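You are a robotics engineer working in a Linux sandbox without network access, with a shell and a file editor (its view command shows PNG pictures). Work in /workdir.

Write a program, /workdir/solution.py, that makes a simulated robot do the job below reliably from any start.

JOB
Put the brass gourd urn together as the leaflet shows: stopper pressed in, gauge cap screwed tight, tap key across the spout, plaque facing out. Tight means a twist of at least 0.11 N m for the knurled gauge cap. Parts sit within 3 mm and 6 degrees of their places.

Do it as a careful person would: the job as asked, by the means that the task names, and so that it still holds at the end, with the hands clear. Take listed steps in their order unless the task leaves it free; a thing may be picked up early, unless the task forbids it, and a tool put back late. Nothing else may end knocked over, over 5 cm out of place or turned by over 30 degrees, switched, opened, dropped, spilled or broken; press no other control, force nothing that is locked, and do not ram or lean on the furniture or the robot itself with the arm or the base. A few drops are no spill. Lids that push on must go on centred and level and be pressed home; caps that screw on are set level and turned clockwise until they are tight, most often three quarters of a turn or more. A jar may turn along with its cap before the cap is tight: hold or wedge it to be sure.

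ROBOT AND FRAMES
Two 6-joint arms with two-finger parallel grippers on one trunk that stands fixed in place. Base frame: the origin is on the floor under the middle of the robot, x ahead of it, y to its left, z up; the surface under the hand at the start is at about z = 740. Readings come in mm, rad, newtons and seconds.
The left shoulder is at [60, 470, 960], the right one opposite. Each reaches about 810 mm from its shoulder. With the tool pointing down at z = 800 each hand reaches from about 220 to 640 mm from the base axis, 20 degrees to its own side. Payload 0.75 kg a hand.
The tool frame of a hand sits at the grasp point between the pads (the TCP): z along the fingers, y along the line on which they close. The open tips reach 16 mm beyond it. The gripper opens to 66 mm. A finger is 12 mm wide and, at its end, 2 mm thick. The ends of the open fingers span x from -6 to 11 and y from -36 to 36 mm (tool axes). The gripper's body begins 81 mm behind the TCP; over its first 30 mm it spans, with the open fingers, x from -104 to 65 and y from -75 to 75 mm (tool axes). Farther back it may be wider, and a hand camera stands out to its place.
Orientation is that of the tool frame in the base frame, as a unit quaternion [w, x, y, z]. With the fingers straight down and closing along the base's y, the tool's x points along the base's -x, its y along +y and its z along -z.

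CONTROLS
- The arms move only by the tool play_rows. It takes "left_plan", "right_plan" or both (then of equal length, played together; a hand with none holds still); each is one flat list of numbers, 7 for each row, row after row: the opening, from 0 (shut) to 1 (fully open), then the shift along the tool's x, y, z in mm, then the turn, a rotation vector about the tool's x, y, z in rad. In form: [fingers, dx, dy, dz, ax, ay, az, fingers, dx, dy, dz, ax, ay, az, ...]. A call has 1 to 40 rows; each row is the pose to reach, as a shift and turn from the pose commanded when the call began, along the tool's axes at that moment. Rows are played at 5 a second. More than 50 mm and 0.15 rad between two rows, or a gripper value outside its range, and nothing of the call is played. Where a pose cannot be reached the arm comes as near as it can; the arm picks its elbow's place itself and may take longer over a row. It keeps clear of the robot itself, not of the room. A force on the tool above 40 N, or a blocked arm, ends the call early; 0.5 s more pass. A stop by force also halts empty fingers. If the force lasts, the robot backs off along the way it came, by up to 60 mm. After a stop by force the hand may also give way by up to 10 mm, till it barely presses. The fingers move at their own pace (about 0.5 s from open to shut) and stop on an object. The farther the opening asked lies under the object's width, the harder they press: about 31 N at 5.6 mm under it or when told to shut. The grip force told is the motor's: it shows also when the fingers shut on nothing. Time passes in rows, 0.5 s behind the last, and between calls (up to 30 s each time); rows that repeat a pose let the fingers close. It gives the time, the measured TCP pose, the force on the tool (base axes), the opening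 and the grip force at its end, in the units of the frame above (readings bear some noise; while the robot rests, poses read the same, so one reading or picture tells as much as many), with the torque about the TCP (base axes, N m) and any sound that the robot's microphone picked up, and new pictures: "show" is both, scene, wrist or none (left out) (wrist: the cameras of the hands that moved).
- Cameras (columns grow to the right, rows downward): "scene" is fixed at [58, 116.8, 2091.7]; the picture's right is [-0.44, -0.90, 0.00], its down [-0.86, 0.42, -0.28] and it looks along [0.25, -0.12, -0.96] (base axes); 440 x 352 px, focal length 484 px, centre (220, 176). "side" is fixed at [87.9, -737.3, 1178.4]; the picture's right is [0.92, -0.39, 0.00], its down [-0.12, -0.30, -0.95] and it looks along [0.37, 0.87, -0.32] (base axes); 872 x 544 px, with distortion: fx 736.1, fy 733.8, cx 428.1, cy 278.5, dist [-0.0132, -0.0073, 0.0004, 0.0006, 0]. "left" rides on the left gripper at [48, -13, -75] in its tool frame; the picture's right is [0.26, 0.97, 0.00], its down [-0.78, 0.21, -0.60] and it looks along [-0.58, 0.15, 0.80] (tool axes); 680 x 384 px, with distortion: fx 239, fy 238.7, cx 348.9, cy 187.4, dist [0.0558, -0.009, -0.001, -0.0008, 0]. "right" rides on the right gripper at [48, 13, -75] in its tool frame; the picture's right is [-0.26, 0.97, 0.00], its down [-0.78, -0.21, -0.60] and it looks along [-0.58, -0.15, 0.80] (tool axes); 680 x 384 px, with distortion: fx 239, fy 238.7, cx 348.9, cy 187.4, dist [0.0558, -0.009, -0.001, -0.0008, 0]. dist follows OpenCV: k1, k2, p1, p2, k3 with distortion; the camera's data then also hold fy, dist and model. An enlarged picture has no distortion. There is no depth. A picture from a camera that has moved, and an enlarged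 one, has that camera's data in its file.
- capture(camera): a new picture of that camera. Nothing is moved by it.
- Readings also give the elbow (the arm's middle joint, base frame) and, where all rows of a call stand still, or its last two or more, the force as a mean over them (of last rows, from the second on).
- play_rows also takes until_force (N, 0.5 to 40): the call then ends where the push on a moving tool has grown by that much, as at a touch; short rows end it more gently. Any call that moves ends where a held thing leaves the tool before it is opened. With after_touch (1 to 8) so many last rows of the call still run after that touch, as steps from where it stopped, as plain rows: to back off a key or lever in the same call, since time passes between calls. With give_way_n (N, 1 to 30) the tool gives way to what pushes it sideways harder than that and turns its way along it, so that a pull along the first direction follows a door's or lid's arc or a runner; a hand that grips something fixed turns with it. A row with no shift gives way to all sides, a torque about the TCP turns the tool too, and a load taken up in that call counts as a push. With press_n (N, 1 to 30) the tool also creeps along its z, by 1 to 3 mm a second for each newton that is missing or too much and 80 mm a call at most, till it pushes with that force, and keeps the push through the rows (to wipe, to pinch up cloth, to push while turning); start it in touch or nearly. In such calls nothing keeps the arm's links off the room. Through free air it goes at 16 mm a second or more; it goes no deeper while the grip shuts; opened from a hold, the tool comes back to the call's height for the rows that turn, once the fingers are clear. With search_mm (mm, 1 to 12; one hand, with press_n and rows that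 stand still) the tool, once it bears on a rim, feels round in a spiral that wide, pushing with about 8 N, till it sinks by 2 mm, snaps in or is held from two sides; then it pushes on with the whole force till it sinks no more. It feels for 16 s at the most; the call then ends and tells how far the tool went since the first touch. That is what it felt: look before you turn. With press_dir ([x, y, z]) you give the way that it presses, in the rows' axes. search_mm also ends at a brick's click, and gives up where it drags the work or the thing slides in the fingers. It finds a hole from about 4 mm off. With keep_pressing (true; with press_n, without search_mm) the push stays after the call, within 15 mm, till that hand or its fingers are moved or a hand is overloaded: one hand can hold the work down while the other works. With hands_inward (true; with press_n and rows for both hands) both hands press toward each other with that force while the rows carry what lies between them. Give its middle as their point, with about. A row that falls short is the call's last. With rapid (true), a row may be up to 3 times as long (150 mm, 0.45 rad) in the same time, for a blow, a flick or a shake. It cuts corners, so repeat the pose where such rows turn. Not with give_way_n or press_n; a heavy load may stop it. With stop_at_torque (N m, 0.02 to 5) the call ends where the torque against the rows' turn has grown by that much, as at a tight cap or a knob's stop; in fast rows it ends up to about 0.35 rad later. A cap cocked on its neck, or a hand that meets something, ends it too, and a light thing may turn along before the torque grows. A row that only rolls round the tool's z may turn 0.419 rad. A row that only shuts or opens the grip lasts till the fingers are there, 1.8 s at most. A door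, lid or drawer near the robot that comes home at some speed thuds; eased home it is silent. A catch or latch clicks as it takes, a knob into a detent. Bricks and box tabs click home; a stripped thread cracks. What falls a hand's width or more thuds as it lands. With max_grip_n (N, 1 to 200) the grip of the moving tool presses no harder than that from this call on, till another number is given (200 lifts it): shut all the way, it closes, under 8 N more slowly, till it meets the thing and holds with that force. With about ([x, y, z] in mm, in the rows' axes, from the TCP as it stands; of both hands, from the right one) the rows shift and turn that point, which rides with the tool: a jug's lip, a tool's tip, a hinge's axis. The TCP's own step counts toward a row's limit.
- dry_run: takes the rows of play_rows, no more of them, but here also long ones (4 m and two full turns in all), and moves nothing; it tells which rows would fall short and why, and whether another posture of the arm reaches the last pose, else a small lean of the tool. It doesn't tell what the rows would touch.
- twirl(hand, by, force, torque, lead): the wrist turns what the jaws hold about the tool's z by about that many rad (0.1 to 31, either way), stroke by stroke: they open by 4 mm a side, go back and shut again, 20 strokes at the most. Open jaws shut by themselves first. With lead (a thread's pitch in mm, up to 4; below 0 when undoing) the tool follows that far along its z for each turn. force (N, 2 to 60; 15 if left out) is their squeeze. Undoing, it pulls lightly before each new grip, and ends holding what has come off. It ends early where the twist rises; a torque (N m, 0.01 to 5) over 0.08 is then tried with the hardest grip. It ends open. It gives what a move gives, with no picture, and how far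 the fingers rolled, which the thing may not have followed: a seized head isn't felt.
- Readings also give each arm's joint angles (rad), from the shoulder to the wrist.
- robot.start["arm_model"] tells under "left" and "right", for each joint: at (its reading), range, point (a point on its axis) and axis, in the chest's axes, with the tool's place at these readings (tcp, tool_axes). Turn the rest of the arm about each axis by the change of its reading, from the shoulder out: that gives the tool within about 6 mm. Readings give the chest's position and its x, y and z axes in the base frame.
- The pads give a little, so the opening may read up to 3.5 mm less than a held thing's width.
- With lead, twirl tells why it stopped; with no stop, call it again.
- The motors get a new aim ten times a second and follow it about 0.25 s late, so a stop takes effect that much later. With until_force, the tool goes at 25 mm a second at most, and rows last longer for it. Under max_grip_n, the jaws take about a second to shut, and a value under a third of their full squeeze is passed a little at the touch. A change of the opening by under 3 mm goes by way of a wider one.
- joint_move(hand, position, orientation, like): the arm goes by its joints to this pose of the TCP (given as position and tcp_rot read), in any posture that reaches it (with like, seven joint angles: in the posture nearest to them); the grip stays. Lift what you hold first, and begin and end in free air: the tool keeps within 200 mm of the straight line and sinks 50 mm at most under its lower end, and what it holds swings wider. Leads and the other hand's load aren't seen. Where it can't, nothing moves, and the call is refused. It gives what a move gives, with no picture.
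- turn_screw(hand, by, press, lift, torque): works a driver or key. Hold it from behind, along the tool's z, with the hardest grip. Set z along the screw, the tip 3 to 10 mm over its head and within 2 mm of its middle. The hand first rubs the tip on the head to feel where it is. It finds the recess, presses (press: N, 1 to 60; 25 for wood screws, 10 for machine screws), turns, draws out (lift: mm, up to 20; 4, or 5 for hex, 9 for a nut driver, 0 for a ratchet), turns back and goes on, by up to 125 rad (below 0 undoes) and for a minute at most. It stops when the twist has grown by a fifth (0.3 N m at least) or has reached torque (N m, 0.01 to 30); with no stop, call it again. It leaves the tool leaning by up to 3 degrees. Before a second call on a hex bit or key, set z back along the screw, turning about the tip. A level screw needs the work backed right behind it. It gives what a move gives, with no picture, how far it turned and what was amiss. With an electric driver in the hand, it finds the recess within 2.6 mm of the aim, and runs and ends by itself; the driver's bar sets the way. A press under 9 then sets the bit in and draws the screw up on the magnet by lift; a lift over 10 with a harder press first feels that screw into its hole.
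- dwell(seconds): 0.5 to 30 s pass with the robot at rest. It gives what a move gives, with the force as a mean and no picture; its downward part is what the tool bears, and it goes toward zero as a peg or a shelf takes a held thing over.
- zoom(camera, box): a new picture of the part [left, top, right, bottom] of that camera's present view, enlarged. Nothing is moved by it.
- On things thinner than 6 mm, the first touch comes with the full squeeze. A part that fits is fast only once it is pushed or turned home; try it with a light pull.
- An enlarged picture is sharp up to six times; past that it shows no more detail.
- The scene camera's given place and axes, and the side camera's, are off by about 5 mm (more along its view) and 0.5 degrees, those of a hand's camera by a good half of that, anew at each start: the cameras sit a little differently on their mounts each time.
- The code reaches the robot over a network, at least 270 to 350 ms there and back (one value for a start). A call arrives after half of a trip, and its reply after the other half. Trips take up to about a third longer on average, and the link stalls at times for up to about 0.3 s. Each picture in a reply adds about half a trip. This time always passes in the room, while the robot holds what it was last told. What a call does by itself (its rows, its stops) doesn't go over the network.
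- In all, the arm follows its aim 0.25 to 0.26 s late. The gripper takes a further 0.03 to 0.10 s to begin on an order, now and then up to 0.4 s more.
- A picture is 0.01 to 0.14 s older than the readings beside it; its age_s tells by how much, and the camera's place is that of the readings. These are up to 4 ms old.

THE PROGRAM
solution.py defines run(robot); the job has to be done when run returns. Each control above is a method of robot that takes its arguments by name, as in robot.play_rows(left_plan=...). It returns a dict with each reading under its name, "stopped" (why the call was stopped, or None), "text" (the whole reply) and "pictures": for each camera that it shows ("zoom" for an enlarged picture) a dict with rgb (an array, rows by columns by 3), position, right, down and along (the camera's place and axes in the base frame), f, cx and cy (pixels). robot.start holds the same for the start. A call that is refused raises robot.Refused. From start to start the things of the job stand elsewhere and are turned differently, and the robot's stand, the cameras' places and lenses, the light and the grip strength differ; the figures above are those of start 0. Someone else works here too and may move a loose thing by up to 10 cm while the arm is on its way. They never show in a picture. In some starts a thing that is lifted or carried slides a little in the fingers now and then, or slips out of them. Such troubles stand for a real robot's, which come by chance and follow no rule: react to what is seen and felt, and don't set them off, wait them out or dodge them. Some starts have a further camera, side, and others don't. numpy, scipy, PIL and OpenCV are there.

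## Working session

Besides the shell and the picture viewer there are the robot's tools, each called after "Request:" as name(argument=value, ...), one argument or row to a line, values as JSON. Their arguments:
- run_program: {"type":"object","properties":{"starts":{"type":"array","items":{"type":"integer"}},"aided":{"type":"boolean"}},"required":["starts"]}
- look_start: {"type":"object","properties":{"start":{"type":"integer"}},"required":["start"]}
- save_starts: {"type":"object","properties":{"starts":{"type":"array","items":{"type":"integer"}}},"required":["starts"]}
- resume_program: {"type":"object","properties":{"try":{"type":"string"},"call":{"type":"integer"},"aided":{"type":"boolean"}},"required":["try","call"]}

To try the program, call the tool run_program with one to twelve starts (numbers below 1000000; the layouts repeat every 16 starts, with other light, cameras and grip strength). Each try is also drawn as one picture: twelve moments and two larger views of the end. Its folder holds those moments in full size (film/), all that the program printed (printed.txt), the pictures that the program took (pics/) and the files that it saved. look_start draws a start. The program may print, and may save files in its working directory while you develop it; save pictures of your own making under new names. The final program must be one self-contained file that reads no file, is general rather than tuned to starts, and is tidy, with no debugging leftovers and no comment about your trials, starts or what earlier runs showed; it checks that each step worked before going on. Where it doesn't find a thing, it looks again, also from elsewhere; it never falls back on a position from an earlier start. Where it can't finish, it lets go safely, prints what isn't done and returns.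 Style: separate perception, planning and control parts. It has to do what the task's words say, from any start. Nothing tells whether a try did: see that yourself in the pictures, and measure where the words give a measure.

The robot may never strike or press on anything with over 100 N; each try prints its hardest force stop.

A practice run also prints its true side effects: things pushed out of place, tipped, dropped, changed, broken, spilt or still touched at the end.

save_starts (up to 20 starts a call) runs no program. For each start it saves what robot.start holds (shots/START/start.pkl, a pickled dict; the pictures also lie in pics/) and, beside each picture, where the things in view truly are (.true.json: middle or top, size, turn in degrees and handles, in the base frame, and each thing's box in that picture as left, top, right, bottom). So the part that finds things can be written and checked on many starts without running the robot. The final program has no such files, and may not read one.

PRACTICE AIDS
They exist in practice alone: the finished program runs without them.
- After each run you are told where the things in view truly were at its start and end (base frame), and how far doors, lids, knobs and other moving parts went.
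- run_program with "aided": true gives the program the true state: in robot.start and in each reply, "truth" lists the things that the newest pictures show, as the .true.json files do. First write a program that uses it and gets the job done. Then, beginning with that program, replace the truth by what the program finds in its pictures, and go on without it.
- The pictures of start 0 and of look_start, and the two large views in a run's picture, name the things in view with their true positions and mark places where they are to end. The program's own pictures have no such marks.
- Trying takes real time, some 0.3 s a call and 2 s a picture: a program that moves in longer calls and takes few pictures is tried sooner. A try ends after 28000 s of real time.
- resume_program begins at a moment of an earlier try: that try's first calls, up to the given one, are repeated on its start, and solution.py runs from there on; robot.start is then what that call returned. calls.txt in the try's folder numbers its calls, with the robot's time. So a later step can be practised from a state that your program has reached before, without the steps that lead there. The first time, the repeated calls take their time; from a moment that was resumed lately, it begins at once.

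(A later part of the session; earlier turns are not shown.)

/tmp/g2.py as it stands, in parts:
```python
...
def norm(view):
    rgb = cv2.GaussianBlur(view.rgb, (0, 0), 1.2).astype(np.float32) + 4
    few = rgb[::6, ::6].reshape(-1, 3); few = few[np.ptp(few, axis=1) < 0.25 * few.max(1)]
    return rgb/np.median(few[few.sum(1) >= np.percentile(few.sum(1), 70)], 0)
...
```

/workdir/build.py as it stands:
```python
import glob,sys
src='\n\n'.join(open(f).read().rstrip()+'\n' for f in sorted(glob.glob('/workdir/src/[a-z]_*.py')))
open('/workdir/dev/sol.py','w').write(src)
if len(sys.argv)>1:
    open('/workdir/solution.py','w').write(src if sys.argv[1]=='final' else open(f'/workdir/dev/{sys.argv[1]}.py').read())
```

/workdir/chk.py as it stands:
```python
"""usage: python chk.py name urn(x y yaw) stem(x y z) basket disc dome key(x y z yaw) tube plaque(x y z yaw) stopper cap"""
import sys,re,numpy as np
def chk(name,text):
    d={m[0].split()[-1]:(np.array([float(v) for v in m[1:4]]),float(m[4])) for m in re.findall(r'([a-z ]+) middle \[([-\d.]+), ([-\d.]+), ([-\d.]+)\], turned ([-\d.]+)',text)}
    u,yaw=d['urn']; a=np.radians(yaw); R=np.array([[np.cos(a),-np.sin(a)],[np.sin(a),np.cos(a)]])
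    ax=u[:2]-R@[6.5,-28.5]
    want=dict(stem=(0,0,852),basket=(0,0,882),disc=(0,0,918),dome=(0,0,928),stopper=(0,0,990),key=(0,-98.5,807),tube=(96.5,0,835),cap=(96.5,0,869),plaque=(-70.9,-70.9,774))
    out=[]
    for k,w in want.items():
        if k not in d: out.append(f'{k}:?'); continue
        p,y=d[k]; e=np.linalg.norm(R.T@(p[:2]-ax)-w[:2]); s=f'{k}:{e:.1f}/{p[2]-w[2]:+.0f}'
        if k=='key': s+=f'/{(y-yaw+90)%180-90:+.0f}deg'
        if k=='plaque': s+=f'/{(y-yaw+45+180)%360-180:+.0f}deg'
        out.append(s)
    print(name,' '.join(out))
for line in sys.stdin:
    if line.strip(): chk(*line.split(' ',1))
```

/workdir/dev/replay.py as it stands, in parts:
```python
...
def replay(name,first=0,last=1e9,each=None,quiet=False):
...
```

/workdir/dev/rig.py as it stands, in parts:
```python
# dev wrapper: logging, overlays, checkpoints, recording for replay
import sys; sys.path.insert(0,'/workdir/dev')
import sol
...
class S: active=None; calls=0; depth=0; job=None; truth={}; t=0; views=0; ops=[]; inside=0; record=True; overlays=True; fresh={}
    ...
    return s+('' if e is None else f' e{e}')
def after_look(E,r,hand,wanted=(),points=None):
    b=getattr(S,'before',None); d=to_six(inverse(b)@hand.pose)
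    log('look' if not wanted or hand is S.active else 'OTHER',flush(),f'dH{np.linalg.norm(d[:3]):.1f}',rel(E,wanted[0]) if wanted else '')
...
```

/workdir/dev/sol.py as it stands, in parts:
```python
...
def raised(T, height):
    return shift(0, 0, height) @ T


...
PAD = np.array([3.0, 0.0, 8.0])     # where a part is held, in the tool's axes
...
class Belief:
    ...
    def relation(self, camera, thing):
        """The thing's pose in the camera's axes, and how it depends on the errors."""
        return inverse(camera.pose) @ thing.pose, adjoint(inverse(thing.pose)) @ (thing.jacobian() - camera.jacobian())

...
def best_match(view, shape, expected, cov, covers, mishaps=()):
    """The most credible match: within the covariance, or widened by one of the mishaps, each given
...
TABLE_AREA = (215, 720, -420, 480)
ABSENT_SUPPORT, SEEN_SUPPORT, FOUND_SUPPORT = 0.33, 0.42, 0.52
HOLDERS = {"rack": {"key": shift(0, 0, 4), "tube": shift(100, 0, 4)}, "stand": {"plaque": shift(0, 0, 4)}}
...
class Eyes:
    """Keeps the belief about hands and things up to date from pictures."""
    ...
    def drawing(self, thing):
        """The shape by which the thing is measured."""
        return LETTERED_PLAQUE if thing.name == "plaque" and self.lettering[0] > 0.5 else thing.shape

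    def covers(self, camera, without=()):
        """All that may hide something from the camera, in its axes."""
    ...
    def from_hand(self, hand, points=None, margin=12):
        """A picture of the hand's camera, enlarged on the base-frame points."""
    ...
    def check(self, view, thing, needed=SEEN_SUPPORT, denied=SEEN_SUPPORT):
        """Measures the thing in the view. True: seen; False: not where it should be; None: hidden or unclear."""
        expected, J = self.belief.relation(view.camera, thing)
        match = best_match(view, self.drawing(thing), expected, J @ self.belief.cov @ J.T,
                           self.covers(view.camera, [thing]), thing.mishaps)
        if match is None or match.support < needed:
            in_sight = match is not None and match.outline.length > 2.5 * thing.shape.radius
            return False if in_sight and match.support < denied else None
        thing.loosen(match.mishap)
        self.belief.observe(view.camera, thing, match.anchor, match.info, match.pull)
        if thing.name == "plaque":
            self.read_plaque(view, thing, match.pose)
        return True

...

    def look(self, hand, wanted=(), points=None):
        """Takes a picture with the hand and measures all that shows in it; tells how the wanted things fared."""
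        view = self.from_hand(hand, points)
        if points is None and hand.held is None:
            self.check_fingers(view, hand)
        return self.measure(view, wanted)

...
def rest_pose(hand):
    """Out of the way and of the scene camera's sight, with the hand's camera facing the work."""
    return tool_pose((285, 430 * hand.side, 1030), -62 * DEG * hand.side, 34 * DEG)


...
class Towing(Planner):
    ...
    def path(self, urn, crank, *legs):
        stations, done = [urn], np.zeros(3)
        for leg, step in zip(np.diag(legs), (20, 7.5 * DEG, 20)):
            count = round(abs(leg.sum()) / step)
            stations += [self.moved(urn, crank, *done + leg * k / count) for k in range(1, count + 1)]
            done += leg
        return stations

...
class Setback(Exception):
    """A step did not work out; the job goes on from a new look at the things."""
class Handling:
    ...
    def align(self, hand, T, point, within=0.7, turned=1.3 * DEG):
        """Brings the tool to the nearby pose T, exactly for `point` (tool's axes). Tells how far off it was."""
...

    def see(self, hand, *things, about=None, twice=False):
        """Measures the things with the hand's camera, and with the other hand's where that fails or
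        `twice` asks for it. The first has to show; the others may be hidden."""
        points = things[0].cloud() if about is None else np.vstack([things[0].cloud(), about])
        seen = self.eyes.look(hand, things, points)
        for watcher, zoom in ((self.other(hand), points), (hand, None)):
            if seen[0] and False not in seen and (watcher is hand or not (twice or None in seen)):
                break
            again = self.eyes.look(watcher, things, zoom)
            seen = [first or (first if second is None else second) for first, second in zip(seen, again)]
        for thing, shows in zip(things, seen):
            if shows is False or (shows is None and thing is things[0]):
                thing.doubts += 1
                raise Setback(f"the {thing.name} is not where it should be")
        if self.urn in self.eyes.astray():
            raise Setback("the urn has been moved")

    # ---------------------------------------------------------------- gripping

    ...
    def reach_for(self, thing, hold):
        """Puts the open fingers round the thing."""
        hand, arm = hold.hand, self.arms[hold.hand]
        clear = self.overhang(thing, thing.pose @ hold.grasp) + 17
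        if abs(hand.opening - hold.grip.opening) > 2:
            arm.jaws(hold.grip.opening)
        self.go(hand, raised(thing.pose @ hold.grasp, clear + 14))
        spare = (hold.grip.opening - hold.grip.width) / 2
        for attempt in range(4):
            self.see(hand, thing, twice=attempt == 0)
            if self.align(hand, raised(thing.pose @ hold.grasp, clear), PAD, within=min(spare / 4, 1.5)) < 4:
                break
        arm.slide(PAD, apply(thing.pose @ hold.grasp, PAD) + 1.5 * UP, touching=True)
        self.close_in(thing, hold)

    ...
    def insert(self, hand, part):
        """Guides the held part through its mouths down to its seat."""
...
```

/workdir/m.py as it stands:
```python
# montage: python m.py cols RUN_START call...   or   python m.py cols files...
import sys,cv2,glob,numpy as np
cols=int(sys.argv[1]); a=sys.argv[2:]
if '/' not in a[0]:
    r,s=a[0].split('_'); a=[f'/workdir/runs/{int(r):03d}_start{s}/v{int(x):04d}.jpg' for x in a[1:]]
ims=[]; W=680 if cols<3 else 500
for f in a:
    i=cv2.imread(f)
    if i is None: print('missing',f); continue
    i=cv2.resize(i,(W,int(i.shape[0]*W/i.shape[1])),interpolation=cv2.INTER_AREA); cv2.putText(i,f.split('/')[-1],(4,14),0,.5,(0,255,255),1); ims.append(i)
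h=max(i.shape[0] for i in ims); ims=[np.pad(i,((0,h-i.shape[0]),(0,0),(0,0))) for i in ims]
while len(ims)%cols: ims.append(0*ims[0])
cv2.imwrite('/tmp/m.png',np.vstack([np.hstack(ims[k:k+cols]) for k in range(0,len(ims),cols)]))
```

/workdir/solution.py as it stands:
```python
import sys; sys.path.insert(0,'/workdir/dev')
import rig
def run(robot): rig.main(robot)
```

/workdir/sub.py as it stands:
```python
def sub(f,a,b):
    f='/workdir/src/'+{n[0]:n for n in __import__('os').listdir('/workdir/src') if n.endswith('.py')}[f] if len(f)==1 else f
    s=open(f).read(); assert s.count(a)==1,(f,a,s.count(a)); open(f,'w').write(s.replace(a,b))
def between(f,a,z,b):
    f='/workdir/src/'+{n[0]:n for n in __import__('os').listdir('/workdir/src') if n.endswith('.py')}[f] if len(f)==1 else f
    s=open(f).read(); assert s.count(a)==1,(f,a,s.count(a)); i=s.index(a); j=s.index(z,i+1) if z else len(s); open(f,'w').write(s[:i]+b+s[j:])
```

```bash
cd /workdir; sed -n 150,262p src/e_vision.py; grep -h -A1 "pick tube" runs/04[2-6]*/log.txt runs/054*/log.txt | grep -v "^--" | sed -E 's/ +/ /g' | paste - - | cut -c1-150; python m.py 3 54_220 368 372 379
```

```text
        lens = np.concatenate([np.tile(np.eye(2), (self.count, 1, 1)), -slant], 2)
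        lens = lens @ T[:3, :3] * (view.focal / self.seen[:, 2, None, None])
        self.normals = unit(np.einsum("nij,nj->ni", lens, tangents[keep])) @ [[0, -1], [1, 0]]
        self.motion = np.concatenate([lens, np.cross(self.points[:, None], lens)], 2)
        self.across = np.einsum("ni,nij->nj", self.normals, self.motion)
        self.swell = rim[keep] * np.sign(np.sum(self.across[:, :3] * outward[keep], 1)) * np.hypot(0.25, 0.1 / scale)

    def some(self, count):
        return np.linspace(0, self.count - 1, min(count, self.count)).astype(int)


def distinct_best(scores, places, apart, count):
    """The numbers of the best scores whose places lie apart."""
    scores, best = scores.copy(), []
    while len(best) < count and scores.max() > (0.6 * best[0][0] if best else 0):
        best.append((scores.max(), scores.argmax()))
        scores[np.linalg.norm(places - places[best[-1][1]], axis=1) < apart] = 0
    return [number for _, number in best]


def likely_moves(view, outline, cov, budget=60000):
    """Tries a grid of moves within the covariance: the best few, and the grid's tolerance in pixels."""
    L, some = root(cov), outline.some(110)
    _, sizes, modes = np.linalg.svd(outline.across @ L / np.sqrt(outline.count), full_matrices=False)
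    tolerance = 1.3
    while np.prod(2 * np.round(3 * sizes / tolerance) + 1) > budget:
        tolerance *= 1.15
    counts = np.round(3 * sizes / tolerance)
    grid = np.stack(np.meshgrid(*(np.arange(-n, n + 1) for n in counts)), -1).reshape(-1, 6) * tolerance
    unlikely = np.sum((grid / np.maximum(sizes, tolerance / 2)) ** 2, 1)
    grid, unlikely = grid[unlikely < 13], unlikely[unlikely < 13]
    moves = (grid / np.maximum(sizes, 1e-6) @ modes @ L.T).astype(np.float32)
    columns, rows = (moves @ outline.motion[some, k].T.astype(np.float32) + outline.pixels[some, k].astype(np.float32)
                     for k in (0, 1))
    scores = view.rate(columns, rows, outline.normals[some], tolerance) - 0.003 * unlikely
    return moves[distinct_best(scores, grid, 2.5 * tolerance, 3)].astype(float), tolerance


class Match:
    """Draws a shape from the pose `start` onto the picture's edges, held by the covariance about `expected`."""

    def __init__(self, view, shape, start, expected, cov, covers, tolerance):
        self.pose, self.support, self.mishap = start, 0.0, 0 * cov
        prior = np.eye(7)
        prior[:6, :6] = np.linalg.inv(cov + np.diag(sigmas(0.02, 0.02, 0.02, 0.02) ** 2))
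        for reach, fine in ((int(2.5 * tolerance) + 3, 1.5), (4, 0.9)):
            self.outline = outline = Outline(view, shape, self.pose, covers)
            if outline.count < 15:
                return
            offsets, trust = view.peaks(outline.pixels, outline.normals, outline.lines, reach)
            J, move = np.column_stack([outline.across, outline.swell]), np.zeros(7)
            drawn = prior @ np.append(to_six(inverse(self.pose) @ expected), 0)
            for width in np.geomspace(max(reach / 2.5, fine), fine, 6):
                weights = trust * np.exp(-0.5 * ((offsets - (J @ move)[:, None]) / width) ** 2)
                best = np.arange(outline.count), weights.argmax(1)
                weighted = J.T * weights[best] / max(width, 1.2) ** 2
                info, pull = weighted @ J, weighted @ offsets[best]
                move = np.linalg.solve(info + prior, pull + drawn)
            self.anchor, self.pose = self.pose, self.pose @ from_six(move[:6])
        self.weights = weights[best]
        self.support = float(self.weights.mean())
        share = info[:6, 6] / (info[6, 6] + 1)
        info, pull = info[:6, :6] - np.outer(share, info[6, :6]), pull[:6] - share * pull[6]
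        damping = np.linalg.inv(np.eye(6) / outline.worth + info @ self.model_error(outline.points.mean(0)))
        self.info, self.pull = damping @ info, damping @ pull

    def model_error(self, middle):
        """Covariance of the model's own faults; from afar, they mislead most about the distance."""
        A = adjoint(shift(*middle))
        cov = A @ np.diag(sigmas(0.1, 0.1, 0.15, 0.15) ** 2) @ A.T
        sight = middle - inverse(self.pose)[:3, 3]
        sight *= 0.002 * max(np.linalg.norm(sight) / 200, 1) ** 2
        cov[:3, :3] += np.outer(sight, sight)
        return cov

    def plausibility(self, expected, cov):
        """Log likelihood of such a match, if the thing lay within the covariance about `expected`."""
        before, found = (to_six(inverse(self.anchor) @ T) for T in (expected, self.pose))
        gain = (found - before) @ (self.pull - self.info @ (found + before) / 2)
        slope, widened = self.pull - self.info @ before, np.eye(6) + self.info @ cov
        return 0.5 * (slope @ cov @ np.linalg.solve(widened, slope) - np.linalg.slogdet(widened)[1]) - gain


def best_match(view, shape, expected, cov, covers, mishaps=()):
    """The most credible match: within the covariance, or widened by one of the mishaps, each given
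    as a covariance and its log odds. None if the view shows too little of the shape."""
    outline = Outline(view, shape, expected, covers)
    if outline.count < 15 or outline.extent < 90:
        return None
    cases, matches = [(0 * cov, 0.0), *mishaps], []
    for mishap, _ in cases:
        if all(match.support < 0.85 for match in matches):
            moves, tolerance = likely_moves(view, outline, cov + mishap)
            for rank, move in enumerate(moves if len(moves) else np.zeros((1, 6))):
                apart = [outline.across @ (move - to_six(inverse(expected) @ match.pose)) for match in matches]
                if rank == 0 or all(np.sqrt(np.mean(gap ** 2)) > tolerance for gap in apart):
                    start = expected @ from_six(move)
                    matches.append(Match(view, shape, start, expected, cov + mishap, covers, tolerance))
    weight = min(outline.length / 5, 120)
    rated = [(weight * match.support + match.plausibility(expected, cov + mishap) + odds, match, mishap)
             for match in matches if match.support > 0 for mishap, odds in cases]
    if not rated:
        return matches[0]
    _, best, best.mishap = max(rated, key=lambda entry: entry[0])
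    return best
 454 pick tube right q1.00 tilt28 turn0	 457 look rack.95 tube.83 cap.94 dH0.7
 383 pick tube right q1.00 tilt28 turn0	 388 look rack.96 tube.84 cap.97 dH2.5
 357 pick tube left q1.00 tilt16 turn0	 360 look rack.99 tube.85 dH0.5
 386 pick tube right q0.76 tilt38 turn0	 391 look tube.80! dH1.6
 508 pick tube right q0.93 tilt32 turn0	 511 look rack1.00 tube.82 dH1.2
 431 pick tube right q0.94 tilt23 turn0	 434 look rack.95 tube.75 dH1.9
 382 pick tube right q1.00 tilt16 turn0	 385 look rack.95 tube.73 cap.82 dH1.7
 455 pick tube right q1.00 tilt16 turn0	 458 look rack.99 tube.83 cap.88 dH0.8
 398 pick tube right q1.00 tilt16 turn0	 403 look rack.89 tube.83 cap.86 dH1.7
 477 pick tube right q0.94 tilt32 turn0	 480 look rack1.00 tube.82 dH0.4
 347 pick tube left q1.00 tilt16 turn0	 350 look rack.98 tube.85 dH1.6
 363 pick tube right q0.90 tilt49 turn0	 368 look tube.86! dH2.2
 334 pick tube right q0.97 tilt28 turn0	 339 look rack.99 tube.79 cap.93 dH1.0
 360 pick tube right q1.00 tilt16 turn0	 365 look rack.91 tube.79 dH1.5
```

View /tmp/m.png

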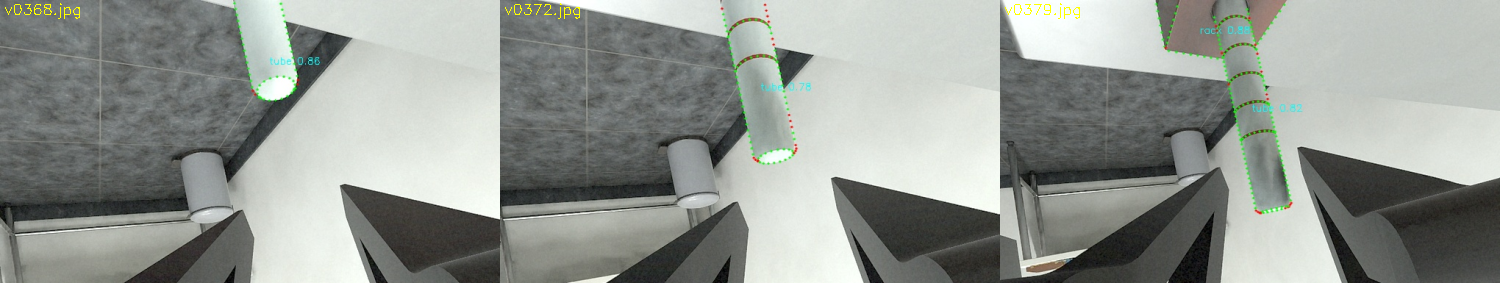

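```bash
cd /workdir; python - <<'EOF'
import cv2,glob
for n in (368,372,379):
    i=cv2.imread(f'runs/054_start220/p{n:04d}.png')[...,::-1]; cv2.imwrite(f'/tmp/r{n}.png',i)
EOF
P=runs/053_start220/pics; python m.py 3 /tmp/r368.png /tmp/r372.png /tmp/r379.png $(for n in 530 535 537; do ls $P/${n}_*.png; done)
```

```text
(no output)
```

View /tmp/m.png

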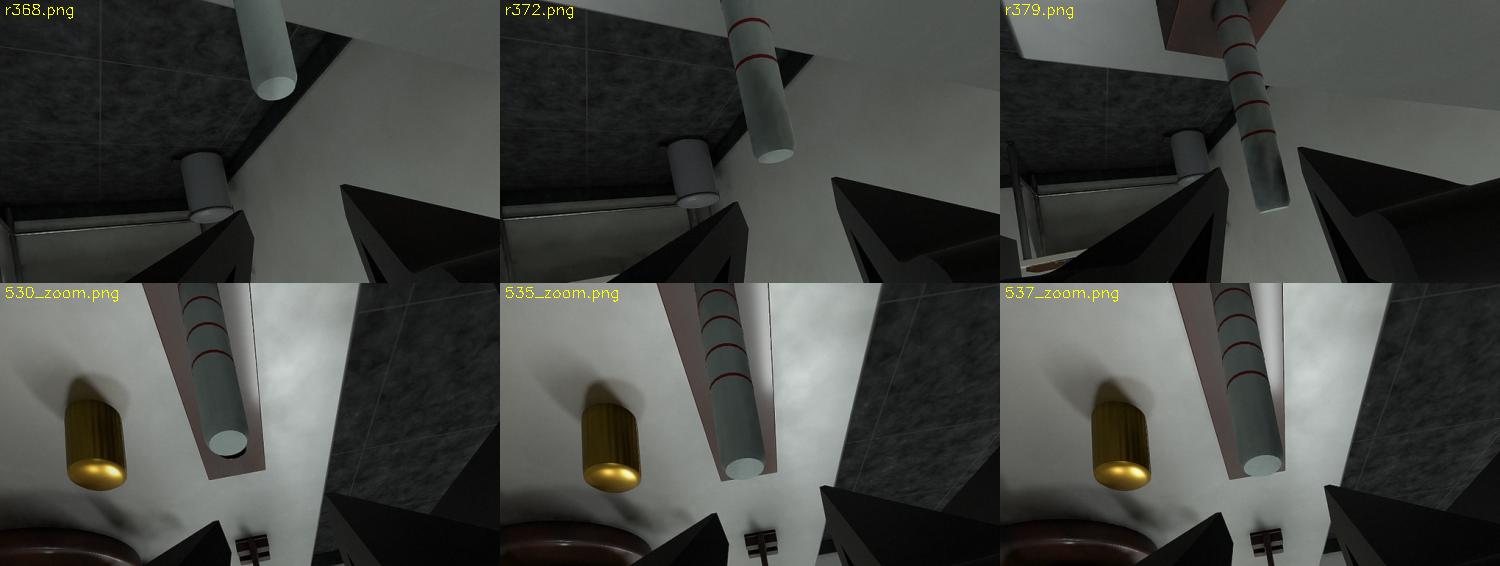

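```bash
cd /workdir; sed -n 1,75p src/g_planning.py; sed -n 150,215p src/g_planning.py; sed -n 1,40p src/e_vision.py
```

```text
# ======================================================================
# Planning: holds, strokes and routes that the arms reach and that touch nothing
# ======================================================================

TILTS = np.array([28, 32, 23, 38, 16, 45, 8, 49, 53, 0, 58, 63]) * DEG
ALL_TILTS = np.append(TILTS, np.array([70, 80, 90, 100, 110, 120, 128, 135, 142, 152, 165, 180]) * DEG)
WORKABLE, EASY = 0.35, 0.6      # qualities of a hold


def rest_pose(hand):
    """Out of the way and of the scene camera's sight, with the hand's camera facing the work."""
    return tool_pose((285, 430 * hand.side, 1030), -62 * DEG * hand.side, 34 * DEG)


def ease(hand, q):
    """From 1 down to 0 as the joints near their limits, the straight wrist or the stretched elbow."""
    if q is None:
        return 0.0
    return min(np.min((q - LOW_LIMIT) / (0.3, 0.3, 0.75, 0.3, 0.3, 0.3)),
               np.min((HIGH_LIMIT - q + hand.errors[:6]) / (0.25, 0.1, 0.25, 0.25, 0.25, 0.25)), 1)


def merit_of(tilt):
    """At a slight tilt the hand's camera sees a held part best."""
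    return 1 - min(abs(tilt - 28 * DEG), 50 * DEG) * 0.5


@lru_cache(maxsize=None)
def ways_in(leans, grip):
    """The poses, relative to its seat, in which a part is as good as in the seat itself."""
    return np.array([spin(bearing - grip.bearings[0]) @ pose(rot_x(tilt))
                     for tilt in leans for bearing in grip.bearings])


@lru_cache(maxsize=None)
def grasps_of(grip, tilt):
    return np.array([tool_pose((0, 0, grip.height), bearing, tilt) for bearing in grip.bearings])


def deeper(part):
    return replace(part, grips=tuple(replace(grip, height=grip.height - part.depth) for grip in part.grips))


def loose(part):
    """The part as one that is only to be moved about on the table."""
    return replace(part, grips=deeper(part).grips + part.low_grips, mouths=(Mouth(25),), leans=(0.0,), exact=False)


def off_table(T):
    """The tool's pose, raised a little if its fingertips would be in the table."""
    tips = T[2, 3] + 16 * T[2, 2] + min(-1.6 * T[2, 0], 8.5 * T[2, 0]) - 10 * abs(T[2, 1])
    return raised(T, min(TABLE_Z + 1.5 - tips, 9)) if tips < TABLE_Z + 1.5 else T


class Body:
    """A gripper, and what it holds, as points in the tool's axes; each point needs some room round it."""

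    def __init__(self, hand, opening, load=()):
        pieces = hand.pieces(opening) + [(FINGERTIPS[side], shift(0, side * opening / 2, 0)) for side in (1, -1)]
        pieces += load
        self.points = np.vstack([apply(T, shape.cloud) for shape, T in pieces])
        self.padding = 0.025 * np.linalg.norm(self.points - PAD, axis=1)
        self.dip = 4.5 * (self.points[:, 2] > 4)        # the fingertips may come close to the table


@lru_cache(maxsize=None)
def bare_hand(hand, opening):
    return Body(hand, opening)


@lru_cache(maxsize=None)
def fits_round(hand, name, grip, tilt):
    """Whether the gripper, so tilted, meets the part with its pads alone."""
    points = apply(tool_pose((0, 0, grip.height), grip.bearings[0], tilt), bare_hand(hand, grip.width + 3).points)
    return tilt <= TILTS.max() or SHAPES[name].distance(points, 2).min() > 0
        """How freely the gripper goes straight up and down there, from 1 down to 0."""
        least = 1.0
        for height in (0, 8, 20, 35, 55, 80, 110):
            if height < rise and least > 0:
                least = min(least, room.clearance(body, raised(T, height), 5) / 5)
        return least

    def best_of(self, hand, room, body, tools, rise, floor, exact=True):
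        """The quality and number of the best of the tool poses, if it beats `floor`. The first wins a tie.
        Work that need not be `exact` suffers less from an awkward posture."""
        reach = (1 - (tools[:, 2, 1] / 0.36) ** 2).clip(0) * (tools[:, 2, 2] < -0.4)     # jaws level, from above
        for number in np.flatnonzero(reach):
            reach[number] = min(reach[number], self.reach(hand, off_table(tools[number]), rise))
        reach = reach ** (1 if exact else 0.5) - 1e-6 * np.arange(len(tools))
        reach *= 1 - self.whim * self.chance.random(len(tools))
        best = floor, None
        for number in np.argsort(-reach):
            if reach[number] <= best[0]:
                break
            leeway = self.leeway(room, body, off_table(tools[number]), rise)
            worth = min(reach[number], 0.1 * reach[number] + 0.9 * leeway)
            best = max(best, (worth, number), key=lambda entry: entry[0])
        return best

    def transfer(self, part, source, target, poses, floor=0.1):
        """The best hold for taking the part from `source` to `target` among things at the `poses`, if above `floor`."""
        best, rise = Hold(floor), part.mouths[0].height + 12
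        tilts = TILTS if upright(source) or upright(target) else ALL_TILTS
        for hand in self.eyes.hands.values():
            room = Room(self.eyes, hand, poses, [part.name])
            for grip, tilt in itertools.product(part.grips, tilts):
                merit = merit_of(tilt) - self.whim * self.chance.random()
                if merit <= best.quality or not fits_round(hand, part.name, grip, tilt):
                    continue
                body, floor, grasps = bare_hand(hand, grip.opening), best.quality / merit, grasps_of(grip, tilt)
                ends = [(target @ ways_in(part.leans, grip) @ grasps[0], rise, part.exact),
                        (source @ grasps, 40, False)]
                found = {}
                for end in (0, 1) if upright(source) else (1, 0):       # the one that is less likely to work first
                    tools, height, exact = ends[end]
                    found[end] = self.best_of(hand, room, body, tools, height, floor, exact)
                    if found[end][1] is None:
                        break
                else:
                    (put, _), (take, way) = found[0], found[1]
                    best = Hold(merit * min(put, take), hand, grip, inverse(source) @ off_table(source @ grasps[way]))
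        return best if best.hand else Hold(0.0)

    def hold_to_fit(self, part):
        """The hold for taking the part straight to its seat; a deep one, unless that is much more awkward."""
        poses = self.poses()
        task = poses[part.name], poses["urn"] @ part.seat, poses
        usual = self.transfer(part, *task)
        deep = self.transfer(deeper(part), *task, floor=max(0.75 * usual.quality, 0.1))
        return replace(deep, quality=usual.quality) if deep.hand else usual

    def way_in(self, hand, part, grip, target):
        """The pose, relative to `target`, in which the held part is best put there."""
        ways, held = ways_in(part.leans, grip), inverse(self.eyes.things[part.name].local)
        room, tools = Room(self.eyes, hand, self.poses(), [part.name]), target @ ways @ held
        best = self.best_of(hand, room, bare_hand(hand, grip.opening), tools, part.mouths[0].height + 12, 0.03)[1]
        return None if best is None else ways[best]

    def stroke(self, poses):
        """The hold with which a hand turns the cap farthest clockwise, by a third of a turn at the most."""
        best, grip, step = Hold(0.0), PARTS["cap"].grips[0], -10 * DEG
# ======================================================================
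# Perception II: matching a shape's edges to a picture
# ======================================================================

BINS = 8
EDGE_ERROR, EDGE_RUN = 0.2, 20.0    # an edge may show this far off its model, alike over this length


def camera_pose(picture):
    u, _, vt = np.linalg.svd(np.column_stack([picture["right"], picture["down"], picture["along"]]))
    return pose(u @ vt, picture["position"])


def root(cov):
    values, vectors = np.linalg.eigh(cov)
    return vectors * np.sqrt(np.maximum(values, 0))


class View:
    """An undistorted picture, with the frame of the camera that took it."""

    def __init__(self, picture, camera):
        self.camera, self.focal = camera, float(picture["f"])
        self.centre = np.array([picture["cx"], picture["cy"]]) - 0.5
        self.rgb = picture["rgb"]
        self.size = np.array(self.rgb.shape[1::-1])
        self.lab = cv2.GaussianBlur(cv2.cvtColor(self.rgb.astype(np.float32) / 255, cv2.COLOR_RGB2Lab), (0, 0), 0.8)
        self.maps = {}

    def project(self, points):
        return points[..., :2] / np.maximum(points[..., 2:], 1) * self.focal + self.centre

    def inside(self, pixels, border=4):
        return np.all((pixels > border) & (pixels < self.size - 1 - border), -1)

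    def sample(self, image, pixels):
        pixels = np.asarray(pixels, np.float32)
        return cv2.remap(image, pixels[..., 0], pixels[..., 1], cv2.INTER_LINEAR, borderMode=cv2.BORDER_REPLICATE)

    @cached_property
```

```bash
cd /workdir; cp -r src /tmp/src_054; cat > /tmp/e3.py <<'EOF'
import sys; sys.path.insert(0,'/workdir')
from sub import *
sub('e', """        self.maps = {}

    def project""", """        self.maps, self.distant = {}, False

    def project""")
sub('f', "ABSENT_SUPPORT, SEEN_SUPPORT, FOUND_SUPPORT = 0.33, 0.42, 0.52", "ABSENT_SUPPORT, SEEN_SUPPORT, FOUND_SUPPORT, SURE_SUPPORT = 0.33, 0.42, 0.52, 0.65")
sub('f', """        \"\"\"Measures the thing in the view. True: seen; False: not where it should be; None: hidden or unclear.\"\"\"
        expected, J = self.belief.relation(view.camera, thing)
        match = best_match(view, self.drawing(thing), expected, J @ self.belief.cov @ J.T,
                           self.covers(view.camera, [thing]), thing.mishaps)
        if match is None or match.support < needed:
""", """        \"\"\"Measures the thing in the view. True: seen; False: not where it should be; None: hidden or unclear.
        A distant view shows too little of the urn's fittings to turn it, and has to be sure to overrule a denial.\"\"\"
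        expected, J = self.belief.relation(view.camera, thing)
        mishaps = [] if view.distant and thing.name == "urn" else thing.mishaps
        match = best_match(view, self.drawing(thing), expected, J @ self.belief.cov @ J.T,
                           self.covers(view.camera, [thing]), mishaps)
        if match is None or match.support < (SURE_SUPPORT if view.distant and thing.denials else needed):
""")
sub('f', """    def look(self, hand, wanted=(), points=None):
        \"\"\"Takes a picture with the hand and measures all that shows in it; tells how the wanted things fared.\"\"\"
        view = self.from_hand(hand, points)
""", """    def look(self, hand, wanted=(), points=None, distant=False):
        \"\"\"Takes a picture with the hand and measures all that shows in it; tells how the wanted things fared.\"\"\"
        view = self.from_hand(hand, points)
        view.distant = distant
""")
sub('i', """    def see(self, hand, *things, about=None, twice=False):
        \"\"\"Measures the things with the hand's camera, and with the other hand's where that fails or
        `twice` asks for it. The first has to show; the others may be hidden.\"\"\"
""", """    def see(self, hand, *things, about=None, twice=False, needed=True):
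        \"\"\"Measures the things with the hand's camera, and with the other hand's where that fails or `twice`
        asks for it. Tells whether the first shows, which it has to if `needed`; the others may be hidden.\"\"\"
""")
sub('i', "again = self.eyes.look(watcher, things, zoom)", "again = self.eyes.look(watcher, things, zoom, distant=watcher is not hand)")
sub('i', "(shows is None and thing is things[0]):", "(shows is None and needed and thing is things[0]):")
sub('i', """            raise Setback("the urn has been moved")
""", """            raise Setback("the urn has been moved")
        return seen[0]
""")
sub('i', """            self.see(hand, thing, twice=attempt == 0)
            if self.align(hand, raised(thing.pose @ hold.grasp, clear), PAD, within=min(spare / 4, 1.5)) < 4:
""", """            shows = self.see(hand, thing, twice=attempt == 0, needed=attempt > 0)   # at first it may be out of frame
            if self.align(hand, raised(thing.pose @ hold.grasp, clear), PAD, within=min(spare / 4, 1.5)) < 4 and shows:
""")
EOF
python /tmp/e3.py; sed -i 's/^def after_look(E,r,hand,wanted=(),points=None):/def after_look(E,r,hand,wanted=(),points=None,distant=False):/' dev/rig.py; python build.py t_run; awk 'length>120' dev/sol.py; grep -n "class View" -A3 dev/dv.py; cat > /tmp/h6.py <<'EOF'
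import sys; sys.path.insert(0,'/workdir/dev')
from replay import *
_look=Eyes.look
def look(E,hand,wanted=(),points=None,distant=False):
    return _look(E,hand,wanted,points,distant=bool(wanted) and np.linalg.norm((hand.pose-rest_pose(hand))[:3,3])<40)
Eyes.look=look
S.overlays=False
for spec in sys.argv[1:]:
    n,a,b=spec.split(':'); print('==',spec); replay(n,int(a),int(b))
EOF
python /tmp/h6.py 54_223:432:448 54_220:468:480 46_221:758:768 2>&1 | sed -E 's/ +/ /g' | cut -c1-150
```

```text
== 54_223:432:448
 435 look urn.60 cap.84 dH1.2 seat[-0.1 0.6 3.5][0 0] e[0.6 -0.4 -1.1]
 436 OTHER urn.50 dome.73 cap.87 dH0.1 seat[0.1 0.2 4.6][0 0] e[0.2 -0.7 0.]
 438 look urn.73 dome.64 key.83 cap.74 dH0.9 seat[0.2 0.2 4.5][0 0] e[0.1 -0.8 -0.]
 439 OTHER urn.53 dome.74 cap.85 dH0.1 seat[0.2 0.2 4.6][0 0] e[0.2 -0.8 0.]
 443 look urn.69 dome.80 key.78 cap.80 dH0.1 seat[0.2 0.1 4.5][0 0] e[0.2 -0.8 -0.]
 444 OTHER urn.52 dome.73 cap.81 dH0.1 seat[0.2 0.2 4.6][0 0] e[0.2 -0.8 -0.]
 446 look urn.72 dome.74 key.77 cap.77 dH0.1 seat[0.2 0.1 4.6][0 0] e[0.2 -0.8 0.]
 447 OTHER urn.50 dome.73 cap.79 dH0.0 seat[0.2 0.2 4.6][0 0] e[0.2 -0.8 0.]
== 54_220:468:480
 470 look urn.62 dome.61 cap.82 dH0.3 seat[-0.4 0.4 4.1][0 0] e[1.2 0.1 -0.4]
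 471 OTHER urn.54 dome.61 cap.91 dH0.0 seat[0.3 -0.3 5.][0 0] e[0.4 -0.7 0.5]
 473 look urn.75 dome.66 cap.79 dH1.5 seat[0.3 -0.3 4.8][0 0] e[0.5 -0.8 0.3]
 474 OTHER urn.55 dome.63 cap.86 dH0.0 seat[0.4 -0.4 4.9][0 0] e[0.5 -0.8 0.4]
 477 look urn.72 dome.72 cap.75 dH0.2 seat[0.4 -0.3 4.9][0 0] e[0.5 -0.8 0.4]
 479 look urn.68 dome.77 cap.77 dH0.1 seat[0.4 -0.3 4.9][0 0] e[0.5 -0.8 0.4]
== 46_221:758:768
 761 look urn.11 tube.19 cap.29 dH0.0 seat[0.1 -0.2 0.2][0 0] e[13.4 -3.7 -0.2]
 762 OTHER urn.67 dome.79 cap- dH0.4 seat[0.1 -0.2 0.2][0 0] e[13.6 -3.8 -0.2]
 763 look Jaws.75 urn.37 dome.66 tube.11 cap.68 dH1.4 seat[0.1 -0.2 0.1][0 0] e[-0.3 -0.5 -0.3]
 765 look urn.52 rack.98 tube.89 cap.65 dH0.2 seat[0.2 -0.3 0.2][0 0] e[-0.4 -0.5 -0.2]
```

```bash
cd /workdir; python build.py final; awk 'length>120' solution.py; rm -rf /tmp/src_055; cp -r src /tmp/src_055; md5sum solution.py
```

```text
67daa7b1c0289fe0ab1742f915635330  solution.py
```

Request:
run_program(
  starts=[320,321,322,323],
  aided=false,
)

```text
start 320: the program ran to its end; ended at 1140 s after 638 calls; force stops 0; side effects: none; picture: runs/055_start320/film.png
truly, at the start (base frame, mm): brass gourd urn middle [478.0, 39.0, 814.0], turned 176.0 degrees; riser stem middle [555.0, 247.0, 822.0], turned 122.0 degrees; herb basket middle [420.0, 219.0, 767.0], turned 10.0 degrees; spreader disc middle [318.0, 227.0, 748.0], turned 139.0 degrees; brass dome middle [481.0, -155.0, 792.0], turned -34.0 degrees; tap key middle [284.0, -75.0, 767.0], turned -90.0 degrees; sight tube middle [284.0, -175.0, 789.0], turned 90.0 degrees; red tea plaque middle [284.0, 110.0, 766.0], turned -90.0 degrees; brass stopper middle [371.0, -169.0, 759.0], turned 67.0 degrees; knurled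 gauge cap middle [316.0, -16.0, 758.0], turned 158.0 degrees; yellow packet middle [324.0, 355.0, 749.0], turned -86.0 degrees; green packet middle [409.0, 355.0, 749.0], turned -90.0 degrees; blue packet middle [494.0, 355.0, 749.0], turned -94.0 degrees; gourd urn leaflet middle [731.0, 87.0, 873.0], turned -83.0 degrees; orange tin middle [579.0, 360.0, 749.0], turned -90.0 degrees
truly, at the end (base frame, mm): brass gourd urn middle [424.0, 22.0, 814.0], turned -149.0 degrees; riser stem middle [444.0, 1.0, 852.0], turned 94.0 degrees; herb basket middle [445.0, 1.0, 882.0], turned 1.0 degrees; spreader disc middle [444.0, 2.0, 918.0], turned 88.0 degrees; brass dome middle [443.0, 1.0, 928.0], turned 36.0 degrees; tap key middle [393.0, 85.0, 807.0], turned -148.0 degrees; sight tube middle [362.0, -48.0, 835.0], turned 43.0 degrees; red tea plaque middle [468.0, 97.0, 774.0], turned 166.0 degrees; brass stopper middle [443.0, 1.0, 990.0], turned 36.0 degrees; knurled gauge cap middle [362.0, -49.0, 869.0], turned 141.0 degrees; yellow packet middle [324.0, 355.0, 749.0], turned -86.0 degrees; red gift box right front ear middle [339.0, 454.0, 741.0], turned to -0.0 degrees (shut 90.0, open 0.0); green packet middle [409.0, 355.0, 749.0], turned -90.0 degrees; red gift box right side middle [434.0, 454.0, 741.0], turned to 0.0 degrees (shut 90.0, open 0.0); red gift box inner wall middle [285.0, 580.0, 741.0], turned to -0.0 degrees (shut 90.0, open 0.0); red gift box wall top middle [313.0, 580.0, 741.0], turned to -0.0 degrees (shut 90.0, open 0.0)
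truly, parts that move: red gift box right front ear turns from 90 (shut) to 0 (open) degrees: -0 at the start, -0 to -0 on the way, -0 at the end; red gift box inner wall turns from 90 (shut) to 0 (open) degrees: -0 at the start, -0 to -0 on the way, -0 at the end; red gift box right side turns from 90 (shut) to 0 (open) degrees: 0 at the start, 0 to 0 on the way, 0 at the end; red gift box wall top turns from 90 (shut) to 0 (open) degrees: -0 at the start, -0 to -0 on the way, -0 at the end; red gift box right back ear turns from 90 (shut) to 0 (open) degrees: 0 at the start, 0 to 0 on the way, 0 at the end; red gift box right lid wing turns from 90 (shut) to 0 (open) degrees: 0 at the start, 0 to 0 on the way, 0 at the end
The urn is put together.

start 321: the program ran to its end; ended at 3428 s after 1540 calls; force stops 2, the hardest at 40 N; side effects: ur basket on the floor; picture: runs/055_start321/film.png
truly, at the start (base frame, mm): brass gourd urn middle [519.0, 11.0, 814.0], turned 0.0 degrees; riser stem middle [394.0, 199.0, 822.0], turned 70.0 degrees; herb basket middle [593.0, 170.0, 767.0], turned -38.0 degrees; spreader disc middle [308.0, 134.0, 748.0], turned -61.0 degrees; brass dome middle [544.0, -189.0, 792.0], turned 31.0 degrees; tap key middle [334.0, -125.0, 767.0], turned -90.0 degrees; sight tube middle [334.0, -225.0, 789.0], turned 90.0 degrees; red tea plaque middle [334.0, 60.0, 766.0], turned -90.0 degrees; brass stopper middle [375.0, -31.0, 759.0], turned -172.0 degrees; knurled gauge cap middle [437.0, -207.0, 758.0], turned 135.0 degrees; yellow packet middle [374.0, 305.0, 749.0], turned -86.0 degrees; green packet middle [459.0, 305.0, 749.0], turned -90.0 degrees; blue packet middle [544.0, 305.0, 749.0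], turned -94.0 degrees; red gift box right front ear middle [389.0, 404.0, 741.0], turned to -0.0 degrees (shut 90.0, open 0.0); red gift box right side middle [484.0, 404.0, 741.0], turned to 0.0 degrees (shut 90.0, open 0.0)
truly, at the end (base frame, mm): brass gourd urn middle [520.0, 10.0, 814.0], turned 1.0 degrees; riser stem middle [514.0, 38.0, 852.0], turned 38.0 degrees; herb basket middle [206.0, 2054.0, 25.0], turned -81.0 degrees; spreader disc middle [308.0, 134.0, 748.0], turned -61.0 degrees; brass dome middle [544.0, -189.0, 792.0], turned 31.0 degrees; tap key middle [334.0, -125.0, 767.0], turned -90.0 degrees; sight tube middle [334.0, -225.0, 789.0], turned 90.0 degrees; red tea plaque middle [334.0, 52.0, 766.0], turned -90.0 degrees; brass stopper middle [375.0, -31.0, 759.0], turned -172.0 degrees; knurled gauge cap middle [437.0, -207.0, 758.0], turned 135.0 degrees; red gift box right front ear middle [389.0, 404.0, 741.0], turned to -0.0 degrees (shut 90.0, open 0.0); red gift box inner wall middle [335.0, 530.0, 741.0], turned to -0.0 degrees (shut 90.0, open 0.0); red gift box wall top middle [363.0, 530.0, 741.0], turned to -0.0 degrees (shut 90.0, open 0.0); yellow packet middle [374.0, 305.0, 749.0], turned -86.0 degrees; red gift box front wall middle [391.0, 530.0, 741.0], turned to -0.0 degrees (shut 90.0, open 0.0); red gift box right side middle [484.0, 404.0, 741.0], turned to 0.0 degrees (shut 90.0, open 0.0)
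truly, parts that move: red gift box right front ear turns from 90 (shut) to 0 (open) degrees: -0 at the start, -0 to -0 on the way, -0 at the end; red gift box right side turns from 90 (shut) to 0 (open) degrees: 0 at the start, 0 to 0 on the way, 0 at the end; red gift box inner wall turns from 90 (shut) to 0 (open) degrees: -0 at the start, -0 to -0 on the way, -0 at the end; red gift box wall top turns from 90 (shut) to 0 (open) degrees: -0 at the start, -0 to -0 on the way, -0 at the end; red gift box front wall turns from 90 (shut) to 0 (open) degrees: -0 at the start, -0 to -0 on the way, -0 at the end; red gift box right back ear turns from 90 (shut) to 0 (open) degrees: 0 at the start, 0 to 0 on the way, 0 at the end; red gift box right lid wing turns from 90 (shut) to 0 (open) degrees: 0 at the start, 0 to 0 on the way, 0 at the end
Setback: stopped in row 11 (left hand): the held thing left the tool; the commanded pose is now the measured one
Setback: the fingers missed the basket
Setback: the fingers missed the basket
Setback: the basket is not where it should be
Setback: stopped in row 10 (left hand): the force on the tool passed its limit at 40 N (the readings are from after the stop); the commanded pose is now the measured one
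Setback: the fingers do not get round the basket
Setback: the fingers missed the basket
Setback: the basket is not where it should be
Setback: the fingers missed the basket
Setback: the basket is not where it should be
Setback: stopped in row 10 (left hand): the force on the tool passed its limit at 40 N (the readings are from after the stop); the commanded pose is now the measured one
Setback: the fingers do not get round the basket
Setback: the left hand has no free way
Setback: the left hand has no free way
Setback: the left hand has no free way
Setback: the left hand has no free way
Setback: the left hand has no free way
Setback: the left hand has no free way
Setback: the left hand has no free way
Setback: the left hand has no free way
Giving up: the basket cannot be fitted
Not done: basket, disc, dome, stopper, key, tube, cap, plaque

start 322: the program ran to its end; ended at 1289 s after 710 calls; force stops 0; side effects: none; picture: runs/055_start322/film.png
truly, at the start (base frame, mm): brass gourd urn middle [469.0, 20.0, 814.0], turned -63.0 degrees; riser stem middle [564.0, 232.0, 822.0], turned 3.0 degrees; herb basket middle [462.0, 226.0, 767.0], turned 177.0 degrees; spreader disc middle [351.0, 220.0, 748.0], turned 112.0 degrees; brass dome middle [446.0, -210.0, 792.0], turned 112.0 degrees; tap key middle [284.0, -125.0, 767.0], turned -90.0 degrees; sight tube middle [284.0, -225.0, 789.0], turned 90.0 degrees; red tea plaque middle [284.0, 60.0, 766.0], turned -90.0 degrees; brass stopper middle [277.0, -14.0, 759.0], turned -156.0 degrees; knurled gauge cap middle [350.0, -164.0, 758.0], turned -78.0 degrees; yellow packet middle [324.0, 305.0, 749.0], turned -86.0 degrees; green packet middle [409.0, 305.0, 749.0], turned -90.0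 degrees; blue packet middle [494.0, 305.0, 749.0], turned -94.0 degrees; red gift box right front ear middle [339.0, 404.0, 741.0], turned to -0.0 degrees (shut 90.0, open 0.0); red gift box right side middle [434.0, 404.0, 741.0], turned to 0.0 degrees (shut 90.0, open 0.0); orange tin middle [579.0, 310.0, 749.0], turned -90.0 degrees
truly, at the end (base frame, mm): brass gourd urn middle [462.0, 14.0, 814.0], turned -71.0 degrees; riser stem middle [487.0, 29.0, 852.0], turned -67.0 degrees; herb basket middle [488.0, 28.0, 882.0], turned 146.0 degrees; spreader disc middle [488.0, 28.0, 918.0], turned 53.0 degrees; brass dome middle [487.0, 29.0, 928.0], turned 150.0 degrees; tap key middle [395.0, -2.0, 807.0], turned -70.0 degrees; sight tube middle [518.0, -61.0, 835.0], turned -131.0 degrees; red tea plaque middle [398.0, 72.0, 774.0], turned -116.0 degrees; brass stopper middle [487.0, 29.0, 990.0], turned 144.0 degrees; knurled gauge cap middle [518.0, -62.0, 869.0], turned -129.0 degrees; red gift box right front ear middle [339.0, 404.0, 741.0], turned to -0.0 degrees (shut 90.0, open 0.0); red gift box inner wall middle [285.0, 530.0, 741.0], turned to -0.0 degrees (shut 90.0, open 0.0); red gift box wall top middle [313.0, 530.0, 741.0], turned to -0.0 degrees (shut 90.0, open 0.0); yellow packet middle [324.0, 305.0, 749.0], turned -86.0 degrees; red gift box front wall middle [341.0, 530.0, 741.0], turned to -0.0 degrees (shut 90.0, open 0.0); red gift box right side middle [434.0, 404.0, 741.0], turned to 0.0 degrees (shut 90.0, open 0.0)
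truly, parts that move: red gift box right front ear turns from 90 (shut) to 0 (open) degrees: -0 at the start, -0 to -0 on the way, -0 at the end; red gift box right side turns from 90 (shut) to 0 (open) degrees: 0 at the start, 0 to 0 on the way, 0 at the end; red gift box inner wall turns from 90 (shut) to 0 (open) degrees: -0 at the start, -0 to -0 on the way, -0 at the end; red gift box wall top turns from 90 (shut) to 0 (open) degrees: -0 at the start, -0 to -0 on the way, -0 at the end; red gift box front wall turns from 90 (shut) to 0 (open) degrees: -0 at the start, -0 to -0 on the way, -0 at the end; red gift box right back ear turns from 90 (shut) to 0 (open) degrees: 0 at the start, 0 to 0 on the way, 0 at the end; red gift box right lid wing turns from 90 (shut) to 0 (open) degrees: 0 at the start, 0 to 0 on the way, 0 at the end
The urn is put together.

start 323: the program ran to its end; ended at 1156 s after 660 calls; force stops 0; side effects: none; picture: runs/055_start323/film.png
truly, at the start (base frame, mm): brass gourd urn middle [430.0, -72.0, 814.0], turned -93.0 degrees; riser stem middle [584.0, -139.0, 822.0], turned 1.0 degrees; herb basket middle [462.0, 102.0, 767.0], turned -178.0 degrees; spreader disc middle [349.0, 115.0, 748.0], turned -101.0 degrees; brass dome middle [544.0, -258.0, 792.0], turned 94.0 degrees; tap key middle [284.0, -175.0, 767.0], turned -90.0 degrees; sight tube middle [284.0, -275.0, 789.0], turned 90.0 degrees; red tea plaque middle [284.0, 10.0, 766.0], turned -90.0 degrees; brass stopper middle [433.0, -220.0, 759.0], turned -111.0 degrees; knurled gauge cap middle [270.0, -101.0, 758.0], turned -78.0 degrees; yellow packet middle [324.0, 255.0, 749.0], turned -86.0 degrees; green packet middle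 [409.0, 255.0, 749.0], turned -90.0 degrees; blue packet middle [494.0, 255.0, 749.0], turned -94.0 degrees; red gift box right front ear middle [339.0, 354.0, 741.0], turned to -0.0 degrees (shut 90.0, open 0.0)
truly, at the end (base frame, mm): brass gourd urn middle [429.0, -73.0, 814.0], turned -96.0 degrees; riser stem middle [458.0, -70.0, 852.0], turned -2.0 degrees; herb basket middle [458.0, -70.0, 882.0], turned 133.0 degrees; spreader disc middle [458.0, -70.0, 918.0], turned -98.0 degrees; brass dome middle [457.0, -69.0, 928.0], turned -3.0 degrees; tap key middle [360.0, -59.0, 807.0], turned -95.0 degrees; sight tube middle [448.0, -165.0, 835.0], turned -115.0 degrees; red tea plaque middle [395.0, 8.0, 774.0], turned -141.0 degrees; brass stopper middle [457.0, -69.0, 990.0], turned 165.0 degrees; knurled gauge cap middle [448.0, -165.0, 869.0], turned -51.0 degrees; red gift box inner wall middle [285.0, 480.0, 741.0], turned to -0.0 degrees (shut 90.0, open 0.0); red gift box wall top middle [313.0, 480.0, 741.0], turned to -0.0 degrees (shut 90.0, open 0.0); red gift box front wall middle [341.0, 480.0, 741.0], turned to -0.0 degrees (shut 90.0, open 0.0); red gift box right front ear middle [339.0, 354.0, 741.0], turned to -0.0 degrees (shut 90.0, open 0.0); red gift box middle [434.0, 480.0, 741.0], turned -90.0 degrees; red gift box right side middle [434.0, 354.0, 741.0], turned to 0.0 degrees (shut 90.0, open 0.0)
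truly, parts that move: red gift box right front ear turns from 90 (shut) to 0 (open) degrees: -0 at the start, -0 to -0 on the way, -0 at the end; red gift box inner wall turns from 90 (shut) to 0 (open) degrees: -0 at the start, -0 to -0 on the way, -0 at the end; red gift box wall top turns from 90 (shut) to 0 (open) degrees: -0 at the start, -0 to -0 on the way, -0 at the end; red gift box front wall turns from 90 (shut) to 0 (open) degrees: -0 at the start, -0 to -0 on the way, -0 at the end; red gift box right side turns from 90 (shut) to 0 (open) degrees: 0 at the start, 0 to 0 on the way, 0 at the end; red gift box right back ear turns from 90 (shut) to 0 (open) degrees: 0 at the start, 0 to 0 on the way, 0 at the end
The urn is put together.
```

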